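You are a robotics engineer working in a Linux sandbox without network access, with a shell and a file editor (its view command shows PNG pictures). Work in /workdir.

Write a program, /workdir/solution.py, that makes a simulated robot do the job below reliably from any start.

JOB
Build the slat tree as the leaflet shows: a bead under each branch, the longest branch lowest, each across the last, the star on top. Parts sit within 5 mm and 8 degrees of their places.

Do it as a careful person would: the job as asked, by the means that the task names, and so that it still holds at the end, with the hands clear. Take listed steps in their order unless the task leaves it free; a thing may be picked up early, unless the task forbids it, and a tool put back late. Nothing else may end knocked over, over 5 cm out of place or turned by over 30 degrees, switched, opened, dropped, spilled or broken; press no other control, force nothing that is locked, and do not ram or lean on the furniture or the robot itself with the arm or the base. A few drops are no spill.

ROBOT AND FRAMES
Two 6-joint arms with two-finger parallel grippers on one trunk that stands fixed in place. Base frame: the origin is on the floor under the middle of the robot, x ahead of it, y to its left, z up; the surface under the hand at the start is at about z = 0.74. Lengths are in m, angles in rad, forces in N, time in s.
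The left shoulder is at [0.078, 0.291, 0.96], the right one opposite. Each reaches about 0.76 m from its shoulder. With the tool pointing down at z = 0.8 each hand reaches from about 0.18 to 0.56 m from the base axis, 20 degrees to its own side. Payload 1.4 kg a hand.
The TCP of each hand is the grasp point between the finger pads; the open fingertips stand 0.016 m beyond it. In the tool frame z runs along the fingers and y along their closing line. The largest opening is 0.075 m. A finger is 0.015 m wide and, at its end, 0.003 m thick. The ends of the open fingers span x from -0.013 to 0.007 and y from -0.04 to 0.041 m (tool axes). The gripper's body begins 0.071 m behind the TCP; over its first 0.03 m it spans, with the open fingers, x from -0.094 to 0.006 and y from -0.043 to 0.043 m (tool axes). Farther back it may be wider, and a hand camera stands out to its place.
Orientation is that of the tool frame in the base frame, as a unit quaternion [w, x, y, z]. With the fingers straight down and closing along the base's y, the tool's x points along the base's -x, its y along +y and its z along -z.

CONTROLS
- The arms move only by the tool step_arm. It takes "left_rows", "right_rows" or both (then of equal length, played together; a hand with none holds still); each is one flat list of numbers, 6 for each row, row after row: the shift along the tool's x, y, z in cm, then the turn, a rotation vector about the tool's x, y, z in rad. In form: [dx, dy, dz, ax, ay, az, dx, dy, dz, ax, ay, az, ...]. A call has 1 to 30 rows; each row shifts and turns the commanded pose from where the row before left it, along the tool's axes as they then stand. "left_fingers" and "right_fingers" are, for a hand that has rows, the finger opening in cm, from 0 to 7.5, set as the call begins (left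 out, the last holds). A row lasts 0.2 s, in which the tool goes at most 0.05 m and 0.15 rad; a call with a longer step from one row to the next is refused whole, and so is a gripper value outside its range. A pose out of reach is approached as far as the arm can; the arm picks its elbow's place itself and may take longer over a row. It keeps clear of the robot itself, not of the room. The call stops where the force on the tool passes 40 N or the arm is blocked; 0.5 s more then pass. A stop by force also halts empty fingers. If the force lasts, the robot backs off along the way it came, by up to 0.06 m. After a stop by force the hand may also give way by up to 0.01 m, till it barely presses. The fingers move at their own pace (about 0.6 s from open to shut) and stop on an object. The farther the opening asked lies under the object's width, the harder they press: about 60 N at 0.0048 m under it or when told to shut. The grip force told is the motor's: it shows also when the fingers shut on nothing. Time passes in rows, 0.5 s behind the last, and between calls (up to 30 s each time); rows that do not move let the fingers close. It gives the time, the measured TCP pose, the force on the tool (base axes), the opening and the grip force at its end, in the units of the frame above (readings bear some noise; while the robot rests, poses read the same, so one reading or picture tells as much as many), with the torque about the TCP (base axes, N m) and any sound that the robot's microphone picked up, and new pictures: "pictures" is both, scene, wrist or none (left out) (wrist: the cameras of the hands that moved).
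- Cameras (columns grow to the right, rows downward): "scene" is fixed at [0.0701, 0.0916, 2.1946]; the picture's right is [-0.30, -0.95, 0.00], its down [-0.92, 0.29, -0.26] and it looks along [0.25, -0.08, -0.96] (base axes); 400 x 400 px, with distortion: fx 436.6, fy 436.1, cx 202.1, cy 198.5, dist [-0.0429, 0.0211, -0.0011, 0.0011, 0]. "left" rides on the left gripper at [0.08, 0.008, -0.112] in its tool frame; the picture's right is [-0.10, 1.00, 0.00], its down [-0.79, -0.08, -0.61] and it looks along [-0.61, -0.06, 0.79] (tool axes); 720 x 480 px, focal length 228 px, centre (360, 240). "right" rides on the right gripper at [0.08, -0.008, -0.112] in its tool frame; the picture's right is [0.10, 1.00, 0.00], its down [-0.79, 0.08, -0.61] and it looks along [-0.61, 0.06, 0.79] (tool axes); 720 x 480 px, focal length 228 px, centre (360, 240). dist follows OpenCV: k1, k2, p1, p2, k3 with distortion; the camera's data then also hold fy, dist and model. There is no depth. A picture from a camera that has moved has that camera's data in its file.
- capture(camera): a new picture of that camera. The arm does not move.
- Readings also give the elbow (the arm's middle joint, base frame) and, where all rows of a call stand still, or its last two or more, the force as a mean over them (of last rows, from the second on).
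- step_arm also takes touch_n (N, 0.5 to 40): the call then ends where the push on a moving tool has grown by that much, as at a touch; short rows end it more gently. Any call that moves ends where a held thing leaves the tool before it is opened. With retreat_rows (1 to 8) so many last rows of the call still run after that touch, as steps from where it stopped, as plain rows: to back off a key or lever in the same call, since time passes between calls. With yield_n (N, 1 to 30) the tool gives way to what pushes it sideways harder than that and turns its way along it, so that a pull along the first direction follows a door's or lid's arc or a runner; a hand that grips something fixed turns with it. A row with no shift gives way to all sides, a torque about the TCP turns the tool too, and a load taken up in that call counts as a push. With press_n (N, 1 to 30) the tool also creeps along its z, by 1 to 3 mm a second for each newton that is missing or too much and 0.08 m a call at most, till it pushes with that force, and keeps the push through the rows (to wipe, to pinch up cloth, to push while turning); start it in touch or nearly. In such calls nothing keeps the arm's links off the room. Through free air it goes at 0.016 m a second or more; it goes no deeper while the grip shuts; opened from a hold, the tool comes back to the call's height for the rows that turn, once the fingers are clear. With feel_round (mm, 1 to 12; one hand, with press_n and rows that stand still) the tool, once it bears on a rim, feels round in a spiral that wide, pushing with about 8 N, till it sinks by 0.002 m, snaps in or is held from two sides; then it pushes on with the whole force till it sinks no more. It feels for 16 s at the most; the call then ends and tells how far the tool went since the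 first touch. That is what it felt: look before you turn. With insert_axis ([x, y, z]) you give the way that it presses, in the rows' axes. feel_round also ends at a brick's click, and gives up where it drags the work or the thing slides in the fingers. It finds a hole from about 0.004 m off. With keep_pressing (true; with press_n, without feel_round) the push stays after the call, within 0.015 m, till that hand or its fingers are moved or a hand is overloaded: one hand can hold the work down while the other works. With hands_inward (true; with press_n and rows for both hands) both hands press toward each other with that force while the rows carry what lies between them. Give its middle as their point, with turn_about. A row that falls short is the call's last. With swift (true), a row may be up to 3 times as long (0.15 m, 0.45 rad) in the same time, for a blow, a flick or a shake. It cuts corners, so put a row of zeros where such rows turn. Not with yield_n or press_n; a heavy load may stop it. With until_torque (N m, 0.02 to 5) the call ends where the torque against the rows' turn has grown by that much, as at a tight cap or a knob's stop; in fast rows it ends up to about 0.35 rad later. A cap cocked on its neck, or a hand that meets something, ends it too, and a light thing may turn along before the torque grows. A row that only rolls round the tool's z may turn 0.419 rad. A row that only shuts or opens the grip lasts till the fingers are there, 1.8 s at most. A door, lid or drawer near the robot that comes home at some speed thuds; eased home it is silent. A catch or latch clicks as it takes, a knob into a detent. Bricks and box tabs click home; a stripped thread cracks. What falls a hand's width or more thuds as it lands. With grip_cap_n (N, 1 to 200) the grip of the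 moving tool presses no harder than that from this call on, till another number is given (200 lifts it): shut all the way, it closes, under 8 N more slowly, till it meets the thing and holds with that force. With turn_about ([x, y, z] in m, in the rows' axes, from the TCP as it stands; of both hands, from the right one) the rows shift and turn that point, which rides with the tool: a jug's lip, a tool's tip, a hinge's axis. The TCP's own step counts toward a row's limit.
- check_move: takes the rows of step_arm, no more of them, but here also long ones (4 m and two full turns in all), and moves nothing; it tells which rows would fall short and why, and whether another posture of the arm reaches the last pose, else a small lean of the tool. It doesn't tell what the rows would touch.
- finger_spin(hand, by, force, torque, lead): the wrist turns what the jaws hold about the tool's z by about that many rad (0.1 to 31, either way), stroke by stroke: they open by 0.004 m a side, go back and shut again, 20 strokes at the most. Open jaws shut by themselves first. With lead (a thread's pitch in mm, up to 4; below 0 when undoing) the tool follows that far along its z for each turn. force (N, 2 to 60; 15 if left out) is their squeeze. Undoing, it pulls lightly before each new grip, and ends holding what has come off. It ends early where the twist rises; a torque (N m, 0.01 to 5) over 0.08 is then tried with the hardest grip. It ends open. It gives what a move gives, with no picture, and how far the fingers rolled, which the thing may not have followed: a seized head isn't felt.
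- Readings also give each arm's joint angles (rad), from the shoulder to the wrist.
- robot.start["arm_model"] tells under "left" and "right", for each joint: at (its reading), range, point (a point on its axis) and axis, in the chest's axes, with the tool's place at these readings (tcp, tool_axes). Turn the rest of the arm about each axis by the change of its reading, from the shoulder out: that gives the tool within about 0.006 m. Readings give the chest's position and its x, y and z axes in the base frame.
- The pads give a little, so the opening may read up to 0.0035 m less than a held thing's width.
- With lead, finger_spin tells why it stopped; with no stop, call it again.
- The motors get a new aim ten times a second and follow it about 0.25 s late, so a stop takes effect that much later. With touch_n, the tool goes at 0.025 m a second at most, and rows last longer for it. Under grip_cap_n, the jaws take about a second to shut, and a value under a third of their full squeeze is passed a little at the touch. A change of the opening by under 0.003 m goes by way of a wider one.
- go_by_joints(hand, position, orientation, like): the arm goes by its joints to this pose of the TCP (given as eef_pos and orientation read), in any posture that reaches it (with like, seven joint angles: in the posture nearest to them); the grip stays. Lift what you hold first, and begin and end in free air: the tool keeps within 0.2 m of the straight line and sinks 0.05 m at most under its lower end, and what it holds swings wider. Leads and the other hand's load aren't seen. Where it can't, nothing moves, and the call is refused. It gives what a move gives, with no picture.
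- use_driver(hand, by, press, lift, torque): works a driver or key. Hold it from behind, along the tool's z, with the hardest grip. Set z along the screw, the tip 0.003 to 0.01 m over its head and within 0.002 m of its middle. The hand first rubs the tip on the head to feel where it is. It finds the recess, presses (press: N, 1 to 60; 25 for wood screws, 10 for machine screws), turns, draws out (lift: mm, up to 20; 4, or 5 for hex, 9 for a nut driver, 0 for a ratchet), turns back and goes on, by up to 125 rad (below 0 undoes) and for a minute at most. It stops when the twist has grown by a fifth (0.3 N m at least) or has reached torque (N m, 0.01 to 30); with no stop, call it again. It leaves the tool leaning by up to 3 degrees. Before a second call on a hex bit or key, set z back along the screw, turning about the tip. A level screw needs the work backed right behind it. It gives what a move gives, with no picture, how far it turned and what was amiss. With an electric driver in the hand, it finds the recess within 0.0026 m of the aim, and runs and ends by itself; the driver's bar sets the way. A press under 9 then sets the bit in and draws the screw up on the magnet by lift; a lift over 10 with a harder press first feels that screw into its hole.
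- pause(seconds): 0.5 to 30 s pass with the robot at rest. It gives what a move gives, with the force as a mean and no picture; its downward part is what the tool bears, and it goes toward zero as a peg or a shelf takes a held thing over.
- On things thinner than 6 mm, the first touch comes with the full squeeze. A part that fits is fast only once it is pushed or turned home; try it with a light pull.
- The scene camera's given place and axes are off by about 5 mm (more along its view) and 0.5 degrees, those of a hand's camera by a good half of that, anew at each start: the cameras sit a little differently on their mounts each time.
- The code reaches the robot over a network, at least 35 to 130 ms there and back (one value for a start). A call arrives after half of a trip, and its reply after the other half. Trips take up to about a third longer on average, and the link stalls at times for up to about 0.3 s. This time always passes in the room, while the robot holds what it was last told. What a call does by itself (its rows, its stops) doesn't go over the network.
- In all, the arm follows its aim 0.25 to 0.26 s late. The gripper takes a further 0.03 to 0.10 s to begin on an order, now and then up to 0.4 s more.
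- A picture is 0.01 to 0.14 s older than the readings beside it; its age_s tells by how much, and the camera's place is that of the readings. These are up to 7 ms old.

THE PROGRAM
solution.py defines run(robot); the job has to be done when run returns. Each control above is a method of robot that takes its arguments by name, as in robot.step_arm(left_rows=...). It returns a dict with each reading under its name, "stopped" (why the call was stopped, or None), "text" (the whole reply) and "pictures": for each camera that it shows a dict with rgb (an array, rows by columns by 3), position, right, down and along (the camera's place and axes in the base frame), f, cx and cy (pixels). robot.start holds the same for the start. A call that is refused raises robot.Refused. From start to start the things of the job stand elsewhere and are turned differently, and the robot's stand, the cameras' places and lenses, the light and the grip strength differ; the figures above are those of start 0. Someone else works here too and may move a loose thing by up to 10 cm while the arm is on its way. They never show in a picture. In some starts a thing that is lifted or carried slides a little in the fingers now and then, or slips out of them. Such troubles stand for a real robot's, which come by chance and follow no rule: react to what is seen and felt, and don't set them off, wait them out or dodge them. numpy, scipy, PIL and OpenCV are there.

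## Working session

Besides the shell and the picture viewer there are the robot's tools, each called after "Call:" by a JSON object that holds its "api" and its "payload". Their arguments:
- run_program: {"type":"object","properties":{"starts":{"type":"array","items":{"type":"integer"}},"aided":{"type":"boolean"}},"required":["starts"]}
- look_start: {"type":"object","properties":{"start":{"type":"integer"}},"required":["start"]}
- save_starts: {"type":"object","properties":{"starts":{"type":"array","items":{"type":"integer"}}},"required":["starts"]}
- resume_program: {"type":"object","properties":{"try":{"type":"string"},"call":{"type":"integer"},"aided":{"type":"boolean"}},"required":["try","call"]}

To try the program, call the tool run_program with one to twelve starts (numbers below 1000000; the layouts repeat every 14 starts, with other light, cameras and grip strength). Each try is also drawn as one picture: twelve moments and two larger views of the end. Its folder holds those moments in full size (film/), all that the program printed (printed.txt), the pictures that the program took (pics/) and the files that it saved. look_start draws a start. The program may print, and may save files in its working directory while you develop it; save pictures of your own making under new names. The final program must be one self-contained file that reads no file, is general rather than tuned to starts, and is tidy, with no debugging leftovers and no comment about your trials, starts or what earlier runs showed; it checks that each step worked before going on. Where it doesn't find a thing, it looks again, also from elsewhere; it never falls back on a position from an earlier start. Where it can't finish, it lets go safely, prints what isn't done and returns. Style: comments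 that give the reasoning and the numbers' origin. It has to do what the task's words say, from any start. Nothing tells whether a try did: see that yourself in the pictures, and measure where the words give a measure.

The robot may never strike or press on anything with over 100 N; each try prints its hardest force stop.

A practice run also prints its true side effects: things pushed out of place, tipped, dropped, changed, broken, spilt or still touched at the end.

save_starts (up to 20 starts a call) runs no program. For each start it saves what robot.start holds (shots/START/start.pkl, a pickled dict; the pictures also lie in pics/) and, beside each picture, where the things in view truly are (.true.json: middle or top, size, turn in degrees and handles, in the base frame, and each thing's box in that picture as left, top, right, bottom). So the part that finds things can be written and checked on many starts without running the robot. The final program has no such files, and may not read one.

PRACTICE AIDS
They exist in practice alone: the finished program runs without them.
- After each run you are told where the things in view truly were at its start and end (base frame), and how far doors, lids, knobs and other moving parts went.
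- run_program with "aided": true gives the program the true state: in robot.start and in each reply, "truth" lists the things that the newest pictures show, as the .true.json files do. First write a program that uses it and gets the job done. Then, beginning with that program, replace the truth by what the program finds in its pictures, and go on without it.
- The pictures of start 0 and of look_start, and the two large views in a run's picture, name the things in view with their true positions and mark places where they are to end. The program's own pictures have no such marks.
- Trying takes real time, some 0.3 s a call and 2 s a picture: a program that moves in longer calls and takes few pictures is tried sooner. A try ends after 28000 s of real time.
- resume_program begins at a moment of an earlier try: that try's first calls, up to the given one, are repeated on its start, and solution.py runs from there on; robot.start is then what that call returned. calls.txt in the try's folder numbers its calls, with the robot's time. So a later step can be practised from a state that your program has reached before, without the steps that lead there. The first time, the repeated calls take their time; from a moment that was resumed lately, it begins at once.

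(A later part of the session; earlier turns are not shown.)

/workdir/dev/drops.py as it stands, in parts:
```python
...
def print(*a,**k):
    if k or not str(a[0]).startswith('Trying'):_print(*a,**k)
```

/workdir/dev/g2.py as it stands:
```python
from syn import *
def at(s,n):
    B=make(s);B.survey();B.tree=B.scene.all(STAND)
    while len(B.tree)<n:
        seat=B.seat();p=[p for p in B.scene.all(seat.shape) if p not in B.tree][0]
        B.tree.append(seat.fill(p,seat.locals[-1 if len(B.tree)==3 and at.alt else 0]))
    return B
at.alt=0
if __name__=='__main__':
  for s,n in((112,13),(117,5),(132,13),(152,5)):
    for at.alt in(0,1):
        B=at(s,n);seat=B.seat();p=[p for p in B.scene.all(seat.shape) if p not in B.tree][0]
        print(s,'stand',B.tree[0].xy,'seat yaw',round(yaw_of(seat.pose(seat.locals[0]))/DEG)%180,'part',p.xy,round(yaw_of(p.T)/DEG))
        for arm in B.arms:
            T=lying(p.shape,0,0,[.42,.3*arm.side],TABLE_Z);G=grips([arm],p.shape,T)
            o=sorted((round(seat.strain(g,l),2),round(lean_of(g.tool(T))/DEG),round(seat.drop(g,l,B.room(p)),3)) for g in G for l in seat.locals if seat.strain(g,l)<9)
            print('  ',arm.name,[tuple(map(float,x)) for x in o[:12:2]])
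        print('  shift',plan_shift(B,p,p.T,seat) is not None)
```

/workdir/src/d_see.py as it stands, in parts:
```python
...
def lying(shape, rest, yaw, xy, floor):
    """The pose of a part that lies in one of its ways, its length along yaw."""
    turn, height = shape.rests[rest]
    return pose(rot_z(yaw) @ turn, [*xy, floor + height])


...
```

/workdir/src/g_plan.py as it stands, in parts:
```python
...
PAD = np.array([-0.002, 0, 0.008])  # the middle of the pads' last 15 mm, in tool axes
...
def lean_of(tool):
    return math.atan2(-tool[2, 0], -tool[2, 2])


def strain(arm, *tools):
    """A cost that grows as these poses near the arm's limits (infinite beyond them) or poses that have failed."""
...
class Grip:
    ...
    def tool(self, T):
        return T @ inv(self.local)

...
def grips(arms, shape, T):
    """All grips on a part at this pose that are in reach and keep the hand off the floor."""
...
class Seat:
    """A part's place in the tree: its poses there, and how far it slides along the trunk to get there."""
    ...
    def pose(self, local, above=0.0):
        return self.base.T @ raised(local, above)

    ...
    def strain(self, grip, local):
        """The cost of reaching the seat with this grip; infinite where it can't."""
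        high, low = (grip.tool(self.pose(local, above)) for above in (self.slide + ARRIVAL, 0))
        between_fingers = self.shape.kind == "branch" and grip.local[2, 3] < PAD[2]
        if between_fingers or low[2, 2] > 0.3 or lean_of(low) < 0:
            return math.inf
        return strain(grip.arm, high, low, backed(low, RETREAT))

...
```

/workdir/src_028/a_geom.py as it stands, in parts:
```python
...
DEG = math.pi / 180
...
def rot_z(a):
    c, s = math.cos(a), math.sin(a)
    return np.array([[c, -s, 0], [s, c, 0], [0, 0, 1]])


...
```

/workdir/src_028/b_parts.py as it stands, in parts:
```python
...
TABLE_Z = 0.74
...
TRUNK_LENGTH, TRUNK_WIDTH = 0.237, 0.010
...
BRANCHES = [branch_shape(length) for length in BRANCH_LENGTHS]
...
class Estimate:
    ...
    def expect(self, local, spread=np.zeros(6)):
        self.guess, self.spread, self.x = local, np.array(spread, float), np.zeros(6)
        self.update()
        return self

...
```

```bash
cd /workdir; cat src/b_parts.py src/c_arm.py
```

```text
# ---------------------------------------------------------------- the kit
# All sizes are the kit's own, in m, measured in close pictures of its parts.

TABLE_Z = 0.74
TRAY_HALF, TRAY_FLOOR, TRAY_RIM = (0.153, 0.133), 0.004, 0.014
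STAND_RADIUS, STAND_HEIGHT, STAND_DEPTH = 0.0625, 0.036, 0.028
TRUNK_LENGTH, TRUNK_WIDTH = 0.237, 0.010
BEAD_WIDTH, BEAD_HEIGHT = 0.027, 0.016
BRANCH_WIDTH, BRANCH_HEIGHT, BRANCH_POINT = 0.024, 0.012, 0.011
BRANCH_LENGTHS = (0.180, 0.158, 0.136, 0.114, 0.092, 0.070, 0.048)
STAR_HEIGHT, STAR_WIDTH = 0.062, 0.014


class Shape:
    """A part's form about its middle, z up as in the finished tree.

    rims: level rings on its top, as (corners, colour inside). rests: the ways in
    which it can lie, as (turn, height of the middle), the usual one first.
    period: the turn about z after which it looks the same.
    """

    def __init__(self, kind, solids, width=0.0, height=0.0, rests=(), period=0.0, rims=(), length=0.0):
        self.kind, self.solids, self.width, self.height = kind, solids, width, height
        self.rests, self.period, self.rims, self.length = rests, period, rims, length
        self.corners = np.vstack([s.corners for s in solids])
        self.dots = np.vstack([s.dots for s in solids])
        self.name = f"{length * 1000:.0f} mm branch" if kind == "branch" else kind

    def pieces(self, T):
        return [(solid, T) for solid in self.solids]

    @cached_property
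    def core(self):
        """The shape less 3 mm all round: free even where the part is measured to lie against something."""
        return Shape(self.kind, [Solid(self.corners * (1 - 0.003 / abs(self.corners).max(0)))])


def square(side, z):
    return box((-side / 2, side / 2), (-side / 2, side / 2), [z])


def branch_shape(length):
    x, y, z = length / 2, BRANCH_WIDTH / 2, BRANCH_HEIGHT / 2
    slat = Solid(box((-x, x), [0], (-z, z)), box((BRANCH_POINT - x, x - BRANCH_POINT), (-y, y), (-z, z)))
    return Shape("branch", [slat], BRANCH_WIDTH, BRANCH_HEIGHT, [(np.eye(3), z), (rot_x(90 * DEG), y)],
                 math.pi, [(square(0.0105, z), "dark")], length)


def star_solids():
    """Five points (radii 29 and 14 mm, 33 mm up) on a round socket (24 mm wide, 18 mm high)."""
    foot = -STAR_HEIGHT / 2
    kite = np.array([[r * math.sin(a), y, r * math.cos(a)] for y in (-STAR_WIDTH / 2, STAR_WIDTH / 2)
                     for r, a in ((0.029, 0), (0.014, 36 * DEG), (0.014, -36 * DEG), (0, 0))])
    points = [Solid(kite @ rot_y(72 * DEG * k) + (foot + 0.033) * UP) for k in range(5)]
    return points + [Solid(circle(0.012, foot), circle(0.012, foot + 0.018))]


STAND = Shape("stand", [Solid(*(circle(STAND_RADIUS, z * STAND_HEIGHT) for z in (-0.5, 0.5)))],
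              2 * STAND_RADIUS, STAND_HEIGHT, [(np.eye(3), STAND_HEIGHT / 2)], math.pi / 2,
              [(circle(0.0603, STAND_HEIGHT / 2, 48), "light"), (square(0.0105, STAND_HEIGHT / 2 - 0.001), "dark")])
# Both ends of the trunk taper to half its width over their last 4 mm.
TRUNK = Shape("trunk", [Solid(*(square(side * TRUNK_WIDTH, end * (TRUNK_LENGTH / 2 - back))
                                for end in (-1, 1) for side, back in ((0.5, 0), (1, 0.004))))],
              TRUNK_WIDTH, TRUNK_LENGTH, [(rot_y(90 * DEG), TRUNK_WIDTH / 2)], math.pi / 2)
BEAD = Shape("bead", [Solid(*(circle(math.sqrt(BEAD_WIDTH ** 2 / 4 - z * z), z)
                              for z in np.linspace(-0.5, 0.5, 7) * BEAD_HEIGHT))],
             BEAD_WIDTH, BEAD_HEIGHT, [(np.eye(3), BEAD_HEIGHT / 2), (rot_x(65 * DEG), 0.012)],
             0.0, [(circle(0.0075, BEAD_HEIGHT / 2), "dark")])
BRANCHES = [branch_shape(length) for length in BRANCH_LENGTHS]
STAR = Shape("star", star_solids(), STAR_WIDTH, STAR_HEIGHT,
             [(np.eye(3), STAR_HEIGHT / 2), (rot_x(96.5 * DEG), 0.0105)], math.pi)
# The leaflet's order: stand, trunk, then a bead and a branch seven times, then the star.
STACK = [shape for branch in BRANCHES for shape in (BEAD, branch)] + [STAR]
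KIT = [STAND, TRUNK] + STACK


class Estimate:
    """A pose that a fit may change: a first guess, and how far off it may be (rad, m, own axes).

    With a parent (the hand that holds a part, the trunk that bears it) it rides on that.
    """

    parent = None

    def expect(self, local, spread=np.zeros(6)):
        self.guess, self.spread, self.x = local, np.array(spread, float), np.zeros(6)
        self.update()
        return self

    def update(self):
        self.local = self.guess @ nudge(self.x * self.spread)

    @property
    def T(self):
        return self.parent.T @ self.local if self.parent else self.local

    def levers(self):
        """For each estimate that it depends on, how that one's numbers move it."""
        return {self: twists(self.T) * self.spread, **(self.parent.levers() if self.parent else {})}


class Part(Estimate):
    def __init__(self, shape, local, parent=None):
        self.shape, self.parent = shape, parent
        self.lay_at = []  # the poses from which it was taken
        self.expect(local)

    def loosen(self, shift, turn, rise=0.0, tilt=0.0):
        """Let a fit move it: level shift, turn about the vertical, rise and tilt."""
        vertical = np.arange(3) == abs(self.T[2, :3]).argmax()
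        return self.allow(self.local, np.where(vertical, turn, tilt), np.where(vertical, rise, shift))

    def pinch(self, local, shift, turn):
        """Let a fit slide and turn it between the pads; across them it is held to 0.5 mm and a degree."""
        across = abs(local[1, :3]) > 0.9
        return self.allow(local, np.where(across, turn, 0.015), np.where(across, 0.0005, shift))

    def allow(self, local, turns, shifts):
        return self.expect(local, np.r_[turns * [1, 1, self.shape.period > 0], shifts])

    @property
    def xy(self):
        return self.T[:2, 3]

    def pieces(self):
        return self.shape.pieces(self.T)


# ---------------------------------------------------------------- the arms

JOINTS = [0, 1, 3, 4, 5, 6]  # of the seven readings, the third belongs to no real joint
# Link sizes, as arm_model gives them: the two shoulder axes lie 0.02 m apart, then come
# upper arm, forearm, the wrist's link and the TCP's place from the wrist's last two axes.
SHOULDER, UPPER_ARM, FOREARM, WRIST = 0.02, 0.264, np.array([0.245, 0, 0.06]), 0.074
TCP_OFFSET = np.array([0.044, 0, 0.1663])
STRAIGHT = math.atan2(FOREARM[2], FOREARM[0])  # the elbow's reading at full stretch
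SHUT, OPEN = 0.0, 0.075
BACKLASH = 0.0023  # rad either way in the first joint's gear, which no weight takes up
LINK_MASSES = (1.2, 1.0, 0.45, 0.4, 0.6)  # rough, in kg: the calibration scales their effect
LINK_SOLIDS = (Solid(box((-0.035, 0.035), (-0.045, 0.045), (0, 0.30))),
               Solid(box((-0.03, 0.28), (-0.04, 0.04), (0.025, 0.095))),
               Solid(box((-0.03, 0.105), (-0.035, 0.035), (-0.03, 0.10))))
# Gripper body (the task's figures), wrist motor, and the camera with its rod, in tool axes.
HAND_SOLIDS = [Solid(box((-0.094, 0.006), (-0.05, 0.05), (-0.101, -0.071))),
               Solid(box((-0.09, -0.014), (-0.03, 0.03), (-0.17, -0.10)))]
CAMERA_SOLIDS = [Solid(box((-0.012, 0.012), (-0.02, 0.02), (-0.022, 0)) @ rot_y(38 * DEG) + [0.08, 0, -0.112]),
                 Solid(box((-0.014, 0.08), (-0.012, 0.012), (-0.135, -0.118)))]
# A fingertip's outline as its camera sees it; y counts outward from the pad.
FINGER_LINE = np.array([[5.5, 19.6, -40], [5.5, 7.7, -11.6], [5.5, 2.8, 15.7],
                        [5.5, 0.45, 15.7], [-9.0, 0.45, 15.7], [-39.0, 0.45, -30]]) / 1000
FINGER_SOLIDS = {side: [Solid(*(box((back, 0.0055), (0, side * thick), [z]) for back, thick, z in pair))
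                        for pair in (((-0.009, 0.003, 0.0157), (-0.027, 0.008, -0.012)),
                                     ((-0.027, 0.008, -0.012), (-0.052, 0.024, -0.05)),
                                     ((-0.052, 0.024, -0.05), (-0.094, 0.036, -0.074)))]
                 for side in (-1, 1)}
# The robot's own chest: the shelf that bears both arms, and the scene camera's mast on it.
CHEST = Shape("chest", [Solid(box((-0.1, 0.164), (-0.43, 0.43), (0.8, 0.86)), box((-0.1, 0.154), (-0.43, 0.43), [0.79])),
                        Solid(box((-0.1, 0.06), (-0.07, 0.07), (0.86, 1.5)))])

# What lies between the motors' readings and the true pose, as (usual value, spread): the
# joints' zeros; their give under gravity (per N m), play under gravity and give under
# friction; the tilt of the arm's foot and the TCP's error in the middle of its workspace;
# the camera's seat. The spreads cover the task's "some millimetres and 2 to 6 degrees";
# the survey fits all of it anew.
ERRORS = {"zero": (np.zeros(6), np.array([0.4, 0.8, 0.8, 3, 2.5, 2.5]) * DEG),
          "sag": (np.array([0, 0.04, 0.06, 0.22, 0.03, 0]) * DEG, np.array([0, 0.03, 0.07, 0.12, 0.1, 0]) * DEG),
          "play": (np.array([0, 0, 0, 0.1, 0.13, 0]) * DEG, np.array([0, 0, 0, 0.08, 0.07, 0]) * DEG),
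          "drag": (np.array([0, -0.13, -0.12, -0.09, -0.15, -0.08]), np.full(6, 0.05)),
          "foot": (np.array([0, -0.9 * DEG, 0, 0, 0, 0]), np.r_[0.4 * DEG, 0.5 * DEG, 0, 0.002, 0.002, 0.001]),
          "camera": (np.zeros(6), np.repeat([0.25 * DEG, 0.003], 3))}
ERROR_MEAN, ERROR_SPREAD = (np.array([pair[i] for pair in ERRORS.values()]) for i in (0, 1))


def finger_pieces(tool, opening):
    return [(solid, shifted(tool, tool[:3, 1] * side * opening / 2))
            for side, solids in FINGER_SOLIDS.items() for solid in solids]


def body_pieces(tool, camera=True):
    return [(solid, tool) for solid in HAND_SOLIDS + CAMERA_SOLIDS * camera]


def hand_pieces(tool, opening, camera=True):
    return finger_pieces(tool, opening) + body_pieces(tool, camera)


HAND_DOTS = np.vstack([apply(T, np.vstack([s.corners, s.dots[::4]])) for s, T in hand_pieces(np.eye(4), 0.06)])


class Mishap(Exception):
    """A step did not work; it is taken up anew after a fresh look."""


class Posture:
    """One reading of an arm, with all that its true pose depends on."""

    def __init__(self, arm, reply, before=None):
        w, x, y, z = reply[arm.name + "_orientation"]
        self.read = pose(Rotation.from_quat([x, y, z, w]).as_matrix(), reply[arm.name + "_eef_pos"])
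        self.q = arm.solve(self.read)[0]
        if before:
            self.q[0] = np.clip(before.q[0], self.q[0] - BACKLASH, self.q[0] + BACKLASH)
        self.opening = reply[arm.name + "_gripper_width"]
        self.force = np.array(reply[arm.name + "_contact_force"])
        self.lag = np.zeros(6)


class Arm:
    def __init__(self, name, start):
        self.name, self.side = name, 1 if name == "left" else -1
        model = start["arm_model"][name]
        self.limits = np.array(model["range"])[JOINTS]
        self.foot = np.array(start["chest position"]) + np.array(model["point"][0]) * [1, 1, 0]
        self.now = Posture(self, start)
        self.aim = self.now.read  # rows count from the commanded pose
        self.heading = np.zeros(6)  # from -1 to 1, the way that each joint last went
        self.trim = np.zeros(3)  # by how much the tool has to be aimed beyond its goal hereabouts
        picture = start["pictures"][name]
        axes = Rotation.from_matrix(np.array([picture[k] for k in ("right", "down", "along")]).T)
        self.given_mount = inv(self.now.read) @ pose(axes.as_matrix(), picture["position"])
        self.middle = pose(hand_axes(0, 0), [0.35, 0.3 * self.side, 0.9])
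        self.x = np.zeros(ERROR_MEAN.size)
        self.white = None
        self.held, self.taken = None, None  # a part, and the grip with which it was taken
        self.tries, self.drift = 0, np.zeros(3)  # to mount that part, and the level miss of the last one
        self.failed = []  # tool poses at which a step went wrong
        self.update()

    def update(self):
        self.errors = dict(zip(ERRORS, ERROR_MEAN + ERROR_SPREAD * self.x.reshape(-1, 6)))
        self.tilt = pose(rot(self.errors["foot"][:3]), self.foot) @ pose(p=-self.foot)
        self.mount = self.given_mount @ nudge(self.errors["camera"])
        # Degrees at the wrist would be centimetres at the TCP, which is off by millimetres
        # only: so the readings hold a shift that makes up for them.
        q = self.solve(self.middle)[0]
        self.shift = self.errors["foot"][3:] + (self.middle - self.bent_frames(q)[-1])[:3, 3]
        levers = self.bent_levers(q, 0)
        self.shift_levers = np.eye(3, ERROR_MEAN.size, 27) - levers[3:] - np.cross(levers[:3].T, self.middle[:3, 3]).T

    def frames(self, q):
        """Frames of upper arm, forearm, wrist and tool for these joint angles."""
        R = rot_z(-self.side * q[0])
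        upper = pose(R @ rot_y(q[1]), self.foot + SHOULDER * R[:, 0])
        fore = upper @ pose(rot_y(q[2] - math.pi / 2), UPPER_ARM * UP)
        wrist = fore @ pose(rot_y(q[3]), FOREARM)
        R = rot_z(self.side * (q[4] - math.pi / 2)) @ rot_x(-self.side * q[5]) @ rot_y(math.pi / 2)
        return upper, fore, wrist, wrist @ pose(R, R @ TCP_OFFSET + [WRIST, 0, 0])

    def solve(self, tool):
        """Joint angles (elbow up) for a tool pose, and how much of the arm's length is to spare."""
        R = tool[:3, :3]
        x, y, z = tool[:3, 3] - R @ TCP_OFFSET - self.foot
        bearing = math.atan2(y, x)
        R = rot_z(-bearing) @ R
        pitch = math.pi / 2 + math.atan2(-R[0, 2], -R[2, 2])
        swing = math.asin(max(-1, min(1, R[1, 2])))
        R = (rot_y(pitch) @ rot_z(swing)).T @ R
        out, up = math.hypot(x, y) - SHOULDER - WRIST * math.cos(pitch), z + WRIST * math.sin(pitch)
        a, b, span = UPPER_ARM, norm(FOREARM), math.hypot(out, up)
        raised = math.atan2(up, out) + math.acos(min(1, (a * a + span * span - b * b) / (2 * a * span)))
        fore = (math.atan2(up - a * math.sin(raised), out - a * math.cos(raised))
                - math.atan2(FOREARM[2], FOREARM[0]))
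        q = np.array([-self.side * bearing, math.pi / 2 - raised, raised - fore, pitch + fore,
                      math.pi / 2 + self.side * swing, -self.side * math.atan2(R[2, 1], R[1, 1])])
        return q, a + b - span

    def gravity(self, q):
        """The torque of the arm's weight about each joint."""
        upper, fore, wrist, tool = self.frames(q)
        joints = [upper[:3, 3], fore[:3, 3], wrist[:3, 3], apply(tool, -TCP_OFFSET)]
        centres = np.array([(a + b) / 2 for a, b in zip(joints, joints[1:])]
                           + [joints[3] + d * tool[:3, 2] for d in (0.016, 0.076)])
        torque = np.zeros(6)
        for j, axis in enumerate([upper[:3, 1]] * 3 + [self.side * wrist[:3, 2]]):
            lever = np.dot(LINK_MASSES[j:], centres[j:] - joints[j])
            torque[j + 1] = 9.8 * (lever[0] * axis[1] - lever[1] * axis[0])
        return torque

    def slack(self, q):
        """True joint angles less the motors', at rest."""
        torque = self.gravity(q)
        return self.errors["zero"] + self.errors["sag"] * torque + self.errors["play"] * np.tanh(torque / 0.1)

    def bent_frames(self, q, lag=0):
        return [self.tilt @ T for T in self.frames(q + self.slack(q) + self.errors["drag"] * lag)]

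    def outward(self, q):
        """The direction from the shoulder to the wrist."""
        return rot_z(-self.side * q[0]) @ rot_y(q[1] + (q[2] - STRAIGHT) / 2)[:, 2]

    def true_frames(self, q, lag=0):
        """Where the links truly are at these motor angles.

        The joints bring the shift about in one linear step. Toward full stretch, where the
        elbow turns far for it, that step falls short by shift^2 / (4 * length to spare).
        """
        out, spare = self.outward(q), (UPPER_ARM + norm(FOREARM)) * (1 - math.cos((q[2] - STRAIGHT) / 2))
        shift = self.shift - out * (self.shift @ out) ** 2 / (4 * spare + 0.004)
        return [shifted(T, shift) for T in self.bent_frames(q, lag)]

    def true_tool(self, posture):
        return self.true_frames(posture.q, posture.lag)[-1]

    def bent_levers(self, q, lag):
        upper, fore, wrist, tool = self.bent_frames(q)
        knuckle, torque = apply(tool, -TCP_OFFSET), self.gravity(q)
        axes = np.array([-self.side * UP, upper[:3, 1], fore[:3, 1], wrist[:3, 1],
                         self.side * wrist[:3, 2], -self.side * tool[:3, 2]])
        points = [self.foot, upper[:3, 3], fore[:3, 3], wrist[:3, 3], knuckle, knuckle]
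        blocks = [np.c_[axes, np.cross(points, axes)].T * k for k in (1, torque, np.tanh(torque / 0.1), lag)]
        return np.hstack(blocks + [twists(pose(p=self.foot))[:, :3], np.zeros((6, 9))])

    def levers(self, posture):
        """How each of the errors moves the tool."""
        levers = self.bent_levers(posture.q, posture.lag)
        levers[3:] += self.shift_levers
        return levers * ERROR_SPREAD.ravel()

    @property
    def tool(self):
        return self.true_tool(self.now)

    def holds(self):
        """Whether the fingers are still held apart by what they took."""
        return bool(self.held) and self.taken.width / 2 < self.now.opening < self.taken.width + 0.004

    def widest(self):
        """The fingers' opening for a look: the wider, the less they hide."""
        return self.now.opening if self.held else OPEN

    def mishap(self, tool, what):
        self.failed.append(tool)
        return Mishap(f"the {self.name} hand {what}")

    def motors_for(self, tool):
        """Motor angles that truly bring the tool there, and the leeway left to the arm's limits.

        Leeway is in rad; 1 mm of length to spare, or of distance from the arm itself, counts as 0.01 rad.
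        """
        true, spare = self.solve(inv(self.tilt) @ tool)
        leeway = min(10 * spare, self.joint_room(true) + 0.03)  # the hard stops lie 0.03 rad beyond the ranges
        out = self.outward(true)
        along = self.shift @ out
        spare += along
        leeway = min(leeway, 10 * (spare - 1.05 * abs(along)))  # beyond that, a farther aim brings the hand back
        if leeway < 0:
            return true, leeway
        short = (spare + 0.001 - math.sqrt((spare + 0.001) ** 2 - along ** 2)) / 2  # as in true_frames
        q = self.solve(inv(self.tilt) @ shifted(tool, short * out - self.shift))[0]
        q = q - self.slack(q)
        return q, min(leeway, self.joint_room(q), max(0, 10 * self.body_room(q)) if tool[0, 3] < 0.33 else 1)

    def joint_room(self, q):
        return min((q - self.limits[:, 0]).min(), (self.limits[:, 1] - q).min())

    def body_room(self, q):
        """How much nearer the hand may come to the chest or its own arm; going by its readings, the robot halts there."""
        upper, fore, _, tool = self.frames(q)
        hand = apply(tool, HAND_DOTS)
        spine = np.vstack([np.linspace(self.foot - 0.08 * UP, self.foot, 3), np.linspace(upper[:3, 3], fore[:3, 3], 9)])
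        # It keeps about 7 mm from the shelf and 55 mm from the axes of the arm's foot and upper arm.
        return min(CHEST.solids[0].clearance(hand) - 0.007, cdist(hand, spine).min() - 0.055)

    def links(self, tool):
        """The solids of the arm behind the hand, with the tool at this pose."""
        return list(zip(LINK_SOLIDS, self.true_frames(self.motors_for(tool)[0])))

    def pieces(self, q=None, load=True):
        """The arm's solids and those of what it holds, at these motor angles or as it stands."""
        *links, tool = self.true_frames(self.now.q if q is None else q)
        held = self.held.shape.pieces(tool @ self.held.local) if load and self.held else []
        return list(zip(LINK_SOLIDS, links)) + hand_pieces(tool, self.now.opening) + held
```

```bash
cd /workdir/dev; cat > g3.py <<'E'
from g2 import *
def best(B,xy,yaw,n=13):
    B.tree[0].expect(pose(rot_z(yaw),[*xy,.758]))
    sh=BRANCHES[5];foot=.1-.024-.03
    seat=Seat(B.tree[1],sh,foot+.006,TRUNK_LENGTH/2-foot,[0])
    return min((seat.strain(g,l) for g in B.G for l in seat.locals[:2]),default=math.inf)
def prep(s):
    B=at(s,2);B.G=[]
    for arm in B.arms:
        T=lying(BRANCHES[5],0,0,[.42,.3*arm.side],TABLE_Z);B.G+=[g for g in grips([arm],BRANCHES[5],T) if lean_of(g.tool(T))>30*DEG and g.local[2,3]>PAD[2]]
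    return B
if __name__=='__main__':
  for s in range(14):
    B=prep(112+s)
    print(s,[a.shift.round(3) for a in B.arms],[[round(float(best(B,xy,(yaw+k)*DEG)),2) for k in(0,90)] for xy,yaw in(((.518,.029),4),((.548,.033),26),((.487,0),2),((.483,-.013),14),((.386,-.181),65))])
  B=prep(112+5)
  for y in(0,.1,-.2):
    print('y',y)
    for x in(.3,.34,.4,.46,.5,.54,.58,.62):
        print(x,' '.join(f'{min(9,best(B,(x,y),k*DEG)):5.2f}' for k in range(0,180,10)))
E
python3 g3.py
```

```text
0 [array([ 0.004, -0.   , -0.002]), array([ 0.008,  0.002, -0.002])] [[0.11, 0.39], [0.13, 0.15], [0.09, 0.22], [0.08, 0.12], [0.12, 0.11]]
1 [array([ 0.01 ,  0.001, -0.001]), array([ 0.015,  0.001, -0.002])] [[0.11, 0.4], [0.13, 0.15], [0.09, 0.22], [0.08, 0.12], [0.12, 0.12]]
2 [array([ 0.011, -0.003, -0.002]), array([ 0.013, -0.005, -0.002])] [[0.11, 0.4], [0.13, 0.15], [0.09, 0.22], [0.08, 0.12], [0.11, 0.12]]
3 [array([-0.   ,  0.002, -0.001]), array([-0.003,  0.001, -0.   ])] [[0.11, 0.47], [0.14, 0.16], [0.1, 0.24], [0.08, 0.12], [0.12, 0.11]]
4 [array([ 0.006, -0.   , -0.002]), array([ 0.007,  0.   , -0.   ])] [[0.11, 0.4], [0.13, 0.15], [0.09, 0.22], [0.08, 0.12], [0.11, 0.12]]
5 [array([ 0.02 , -0.002, -0.004]), array([-0.021, -0.001,  0.001])] [[0.11, 0.41], [0.27, 0.15], [0.1, 0.23], [0.09, 0.12], [0.13, 0.12]]
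6 [array([ 0.004,  0.002, -0.004]), array([ 0.018, -0.001, -0.005])] [[0.11, 0.39], [0.13, 0.15], [0.09, 0.22], [0.08, 0.12], [0.11, 0.12]]
7 [array([-0.001, -0.003, -0.001]), array([ 0.001, -0.005, -0.001])] [[0.11, 0.41], [0.14, 0.15], [0.1, 0.22], [0.08, 0.12], [0.11, 0.12]]
8 [array([-0.008, -0.001,  0.001]), array([ 0.001,  0.002, -0.002])] [[0.12, 0.87], [0.13, 0.18], [0.09, 0.31], [0.08, 0.14], [0.12, 0.11]]
9 [array([-0.002, -0.001, -0.002]), array([ 0.009, -0.001, -0.002])] [[0.11, 0.5], [0.13, 0.16], [0.09, 0.25], [0.08, 0.12], [0.12, 0.11]]
10 [array([ 0.02 , -0.005, -0.004]), array([ 0.018, -0.   , -0.005])] [[0.11, 0.41], [0.13, 0.15], [0.09, 0.23], [0.08, 0.12], [0.12, 0.12]]
11 [array([ 0.017, -0.003, -0.004]), array([ 0.001,  0.003, -0.002])] [[0.11, 0.4], [0.13, 0.15], [0.09, 0.22], [0.08, 0.12], [0.12, 0.11]]
12 [array([-0.009,  0.003, -0.   ]), array([ 0.004, -0.003, -0.003])] [[0.13, 1.89], [0.13, 0.21], [0.1, 0.34], [0.08, 0.15], [0.11, 0.12]]
13 [array([-0.014,  0.001,  0.002]), array([-0.012, -0.001, -0.   ])] [[0.14, inf], [0.19, 0.24], [0.12, 0.53], [0.08, 0.16], [0.12, 0.12]]
y 0
0.3  0.19  0.19  0.19  0.19  0.19  0.19  0.19  0.19  0.19  0.19  0.19  0.19  0.19  0.19  0.19  0.19  0.19  0.19
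0.34  0.19  0.19  0.19  0.19  0.19  0.19  0.19  0.19  0.13  0.11  0.10  0.19  0.19  0.19  0.19  0.19  0.19  0.19
0.4  0.10  0.09  0.09  0.09  0.08  0.09  0.09  0.09  0.10  0.11  0.10  0.09  0.08  0.09  0.09  0.09  0.08  0.09
0.46  0.09  0.09  0.08  0.08  0.08  0.08  0.09  0.11  0.17  0.16  0.10  0.09  0.08  0.08  0.08  0.08  0.08  0.08
0.5  0.11  0.12  0.11  0.10  0.10  0.11  0.14  0.20  0.55  0.44  0.17  0.11  0.09  0.08  0.08  0.08  0.08  0.09
0.54  0.15  0.21  0.17  0.15  0.16  0.20  0.30  1.32  9.00  9.00  0.55  0.20  0.14  0.11  0.10  0.10  0.10  0.12
0.58  0.29  0.72  0.42  0.37  0.45  0.96  9.00  9.00  9.00  9.00  9.00  1.22  0.30  0.19  0.16  0.15  0.16  0.19
0.62  9.00  9.00  9.00  9.00  9.00  9.00  9.00  9.00  9.00  9.00  9.00  9.00  9.00  0.83  0.41  0.34  0.37  0.57
y 0.1
0.3  0.19  0.19  0.19  0.19  0.19  0.19  0.19  0.19  0.19  0.19  0.19  0.19  0.19  0.19  0.19  0.19  0.19  0.19
0.34  0.19  0.19  0.19  0.19  0.19  0.19  0.19  0.19  0.13  0.10  0.14  0.19  0.19  0.19  0.19  0.19  0.19  0.19
0.4  0.10  0.10  0.11  0.10  0.09  0.09  0.09  0.10  0.13  0.18  0.12  0.10  0.10  0.10  0.10  0.10  0.10  0.09
0.46  0.08  0.10  0.11  0.15  0.14  0.14  0.16  0.23  0.48  0.25  0.13  0.10  0.09  0.08  0.09  0.09  0.09  0.09
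0.5  0.08  0.09  0.11  0.15  0.26  0.28  0.40  1.46  9.00  0.47  0.16  0.11  0.09  0.08  0.08  0.08  0.08  0.08
0.54  0.08  0.09  0.12  0.21  1.41  9.00  9.00  9.00  9.00  9.00  0.35  0.15  0.10  0.08  0.08  0.08  0.08  0.08
0.58  0.10  0.13  0.20  0.61  9.00  9.00  9.00  9.00  9.00  9.00  9.00  0.42  0.18  0.12  0.10  0.09  0.09  0.09
0.62  0.17  0.25  0.66  9.00  9.00  9.00  9.00  9.00  9.00  9.00  9.00  9.00  0.77  0.26  0.17  0.14  0.14  0.14
y -0.2
0.3  0.31  0.93  0.96  0.93  0.30  0.19  0.19  0.22  0.19  0.19  0.19  0.19  0.19  0.19  0.19  0.19  0.19  0.19
0.34  0.19  0.21  0.21  0.20  0.19  0.19  0.19  0.19  0.25  0.15  0.19  0.19  0.19  0.19  0.19  0.19  0.19  0.19
0.4  0.10  0.11  0.11  0.11  0.11  0.11  0.12  0.18  0.46  0.50  0.24  0.18  0.16  0.16  0.19  0.13  0.11  0.11
0.46  0.09  0.10  0.10  0.09  0.10  0.09  0.12  0.20  0.80  9.00  9.00  0.85  0.46  0.39  0.16  0.11  0.09  0.09
0.5  0.09  0.08  0.08  0.09  0.08  0.10  0.13  0.23  9.00  9.00  9.00  9.00  9.00  0.42  0.16  0.11  0.09  0.09
0.54  0.08  0.08  0.08  0.08  0.09  0.12  0.20  1.02  9.00  9.00  9.00  9.00  9.00  9.00  0.26  0.14  0.10  0.08
0.58  0.11  0.10  0.11  0.12  0.15  0.25  1.53  9.00  9.00  9.00  9.00  9.00  9.00  9.00  9.00  0.28  0.16  0.12
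0.62  0.19  0.18  0.19  0.24  0.45  9.00  9.00  9.00  9.00  9.00  9.00  9.00  9.00  9.00  9.00  9.00  0.44  0.24
```

```bash
cd /workdir; sed -n 1,137p src/a_geom.py; cat dev/ed.py dev/short.py dev/dbg.py dev/rec.py dev/lg.sh
```

```text
import heapq
import math
from collections import namedtuple
from contextlib import suppress
from functools import cached_property
from itertools import islice, product, takewhile

import cv2
import numpy as np
from scipy.spatial import ConvexHull
from scipy.spatial.distance import cdist
from scipy.spatial.transform import Rotation

# ---------------------------------------------------------------- geometry

DEG = math.pi / 180
UP = np.array([0.0, 0.0, 1.0])


def rot_x(a):
    c, s = math.cos(a), math.sin(a)
    return np.array([[1, 0, 0], [0, c, -s], [0, s, c]])


def rot_y(a):
    c, s = math.cos(a), math.sin(a)
    return np.array([[c, 0, s], [0, 1, 0], [-s, 0, c]])


def rot_z(a):
    c, s = math.cos(a), math.sin(a)
    return np.array([[c, -s, 0], [s, c, 0], [0, 0, 1]])


def rot(vector):
    return cv2.Rodrigues(np.array(vector, float))[0]


def rotvec(R):
    return Rotation.from_matrix(R).as_rotvec()


def pose(R=np.eye(3), p=(0, 0, 0)):
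    T = np.eye(4)
    T[:3, :3], T[:3, 3] = R, p
    return T


def inv(T):
    return pose(T[:3, :3].T, -T[:3, :3].T @ T[:3, 3])


def apply(T, points):
    return points @ T[:3, :3].T + T[:3, 3]


def shifted(T, by):
    return pose(T[:3, :3], T[:3, 3] + by)


def nudge(x):
    """The pose for six numbers: a rotation vector, then a shift."""
    return pose(rot(x[:3]), x[3:])


def twists(T):
    """Turns about a pose's axes and shifts along them, as turns and shifts about the base's origin."""
    R, (x, y, z) = T[:3, :3], T[:3, 3]
    out = np.zeros((6, 6))
    out[:3, :3] = out[3:, 3:] = R
    out[3:, :3] = np.array([[0, -z, y], [z, 0, -x], [-y, x, 0]]) @ R
    return out


def between(A, B, step):
    """Poses on the straight way from A (left out) to B; 1 rad counts as 0.3 m."""
    turn, shift = rotvec(A[:3, :3].T @ B[:3, :3]), B[:3, 3] - A[:3, 3]
    n = max(1, math.ceil(max(norm(shift), 0.3 * norm(turn)) / step))
    return [pose(A[:3, :3] @ rot(turn * i / n), A[:3, 3] + shift * i / n) for i in range(1, n + 1)]


def norm(v):
    return float(np.linalg.norm(v))


def yaw_of(T):
    return math.atan2(T[1, 0], T[0, 0])


def ramp(x, low, high):
    return np.clip((x - low) / (high - low), 0, 1)


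def hand_axes(yaw, lean):
    """Tool axes with a level closing line; the fingers point down and, by lean, toward yaw."""
    return rot_z(yaw) @ rot_y(math.pi - lean)


def box(xs, ys, zs):
    return np.array(list(product(xs, ys, zs)), float)


def circle(radius, z, n=24):
    a = np.arange(n) * 2 * math.pi / n
    return np.c_[radius * np.cos(a), radius * np.sin(a), np.full(n, z)]


class Solid:
    """A convex piece. It gives outlines, hides things from a camera and tells clearances."""

    def __init__(self, *corners):
        self.corners = np.vstack(corners)
        hull = ConvexHull(self.corners)
        planes = np.unique(hull.equations.round(6), axis=0)
        self.normals, self.offsets = planes[:, :3], planes[:, 3]
        self.middle = self.corners.mean(0)
        self.radius = np.linalg.norm(self.corners - self.middle, axis=1).max()
        gap = 0.005 if np.ptp(self.corners, axis=0).min() < 0.04 else 0.02
        edges = {tuple(sorted((s[i], s[i - 1]))) for s in hull.simplices for i in range(3)}
        dots = np.vstack([np.linspace(a, b, 2 + int(norm(a - b) / gap))
                          for a, b in self.corners[sorted(edges)]])
        self.dots = dots[np.unique((dots / gap).round(), axis=0, return_index=True)[1]]

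    def clearance(self, points):
        """Least distance of the points from the solid (never too large; 0.05 m at most)."""
        near = points[((points - self.middle) ** 2).sum(1) < (self.radius + 0.05) ** 2]
        return (near @ self.normals.T + self.offsets).max(1).min(initial=0.05)

    def hides(self, eye, points, grow):
        """Which points the solid, grown by a margin, hides from the eye."""
        height = self.normals @ eye + self.offsets - grow
        slope = (points - eye) @ self.normals.T + 1e-12
        cross = -height / slope
        enter = np.where(slope < 0, cross, 0).max(1).clip(0)
        return enter < np.where(slope > 0, cross, 1).min(1).clip(max=1)


def sub(f,*pairs):
    import glob
    f=f if '/' in f else glob.glob(f'/workdir/src/{f}_*.py')[0];s=open(f).read()
    for a,b in zip(pairs[::2],pairs[1::2]):
        if isinstance(a,tuple):
            i=s.index(a[0]);j=s.index(a[1],i) if a[1] else len(s);s=s[:i]+b+s[j:]
        else:
            assert a in s,a
            s=s.replace(a,b)
    open(f,'w').write(s)

# ---- dev only: stop early
_step0=Builder.step
def _sstep(s):
    if len(s.tree)==10:raise RuntimeError('short')
    return _step0(s)
Builder.step=_sstep

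# ---- dev only: logging
MAX_MISHAPS=18
import time as _t
np.set_printoptions(precision=2,suppress=True,linewidth=190)
_LF=open('log.txt','w');_N=[0];_T0=_t.process_time()
def LOG(*a):
    a=[round(float(x),4) if isinstance(x,(float,np.floating)) else x for x in a]
    print(f'[{len(REC.log)-1} {_t.process_time()-_T0:.0f}s]',*a,file=_LF,flush=True)
_KN={'tree bead':'bead','tree branch':'branch','log slice stand':'stand','square tree trunk':'trunk','tree top star':'star'}
def SHOW(tag,views,parts,marks):
    out=[]
    for p in parts:
        a,n=agreement(marks,p);s=f'{p.shape.kind} {a:.2f}/{n}'
        c=[q for q in REC.last.get('truth',[]) if _KN.get(q['name'])==p.shape.kind]
        if c:
            q=min(c,key=lambda q:norm(q['centre']-p.T[:3,3]));s+=f" d{((p.T[:3,3]-q['centre'])*1e3).round(1)} tilt {math.acos(min(1,abs(p.T[2,2])))/DEG:.1f}/{q['tilt']} yaw {yaw_of(p.T)/DEG:.1f}/{q['yaw']:.0f} z{q['centre'][2]}"
        out.append(s)
    LOG(tag,' | '.join(out));ims=[]
    for v in views[:2]:
        m=v.maps;g=m[...,0];im=np.dstack([g*np.exp(-m[...,2]),g,g*np.exp(m[...,1])]).clip(0,255).astype(np.uint8)
        if not parts:ims.append(im[::-1,::-1]);continue
        o=np.int32(np.clip(v.project(parts[-1].T[:3,3])-[130,170],0,[460,220]));im=cv2.resize(im[o[1]:o[1]+260,o[0]:o[0]+260],None,fx=2,fy=2,interpolation=cv2.INTER_CUBIC)
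        for p in parts:
            for so,T in p.pieces():
                P=apply(T,so.corners)
                if v.ahead(P)[:,2].min()>.01: cv2.polylines(im,[np.int32(((hull_of(v.project(P))-o+.5)*2-.5)*8)],True,(255,0,255),1,cv2.LINE_AA,3)
        for k in marks:
            if k.view is v:
                for u in k.pixels: cv2.circle(im,tuple(int(x) for x in (u-o+.5)*2),0,(255,255,0),-1)
        ims.append(im[::-1,::-1])
    cv2.imwrite(f'show_{len(REC.log)-1:04d}_{tag}.jpg',np.hstack(ims),[1,85])

# ---- dev only: record replies
import pickle as _pk, time as _tm
class _Rec:
    def __init__(s,robot):
        s.r=robot;s.start=robot.start;s.Refused=robot.Refused;s.log=[('start',{},s.slim(robot.start))];s.last=robot.start
    def slim(s,r):
        r=dict(r);r['pictures']={k:{a:b for a,b in p.items() if a!='rgb'} for k,p in (r.get('pictures') or {}).items()};return r
    def __getattr__(s,n):
        def f(**k):
            try: r=getattr(s.r,n)(**k)
            except s.Refused as e:
                s.log.append((n,k,str(e)));raise
            s.log.append((n,k,s.slim(r)));s.last=r;return r
        return f
_run=run
def run(robot):
    global REC
    REC=_Rec(robot)
    try:_run(REC)
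    finally:_pk.dump(REC.log,open('log.pkl','wb'))
awk -v a=$2 -v b=$3 '{n=substr($1,2)+0; if(n>=a&&n<=b)print}' /workdir/runs/$1/log.txt | grep -v -E "sighted \[\]|search $|settle|tilts|in hand|width" | cut -c1-200; echo
```

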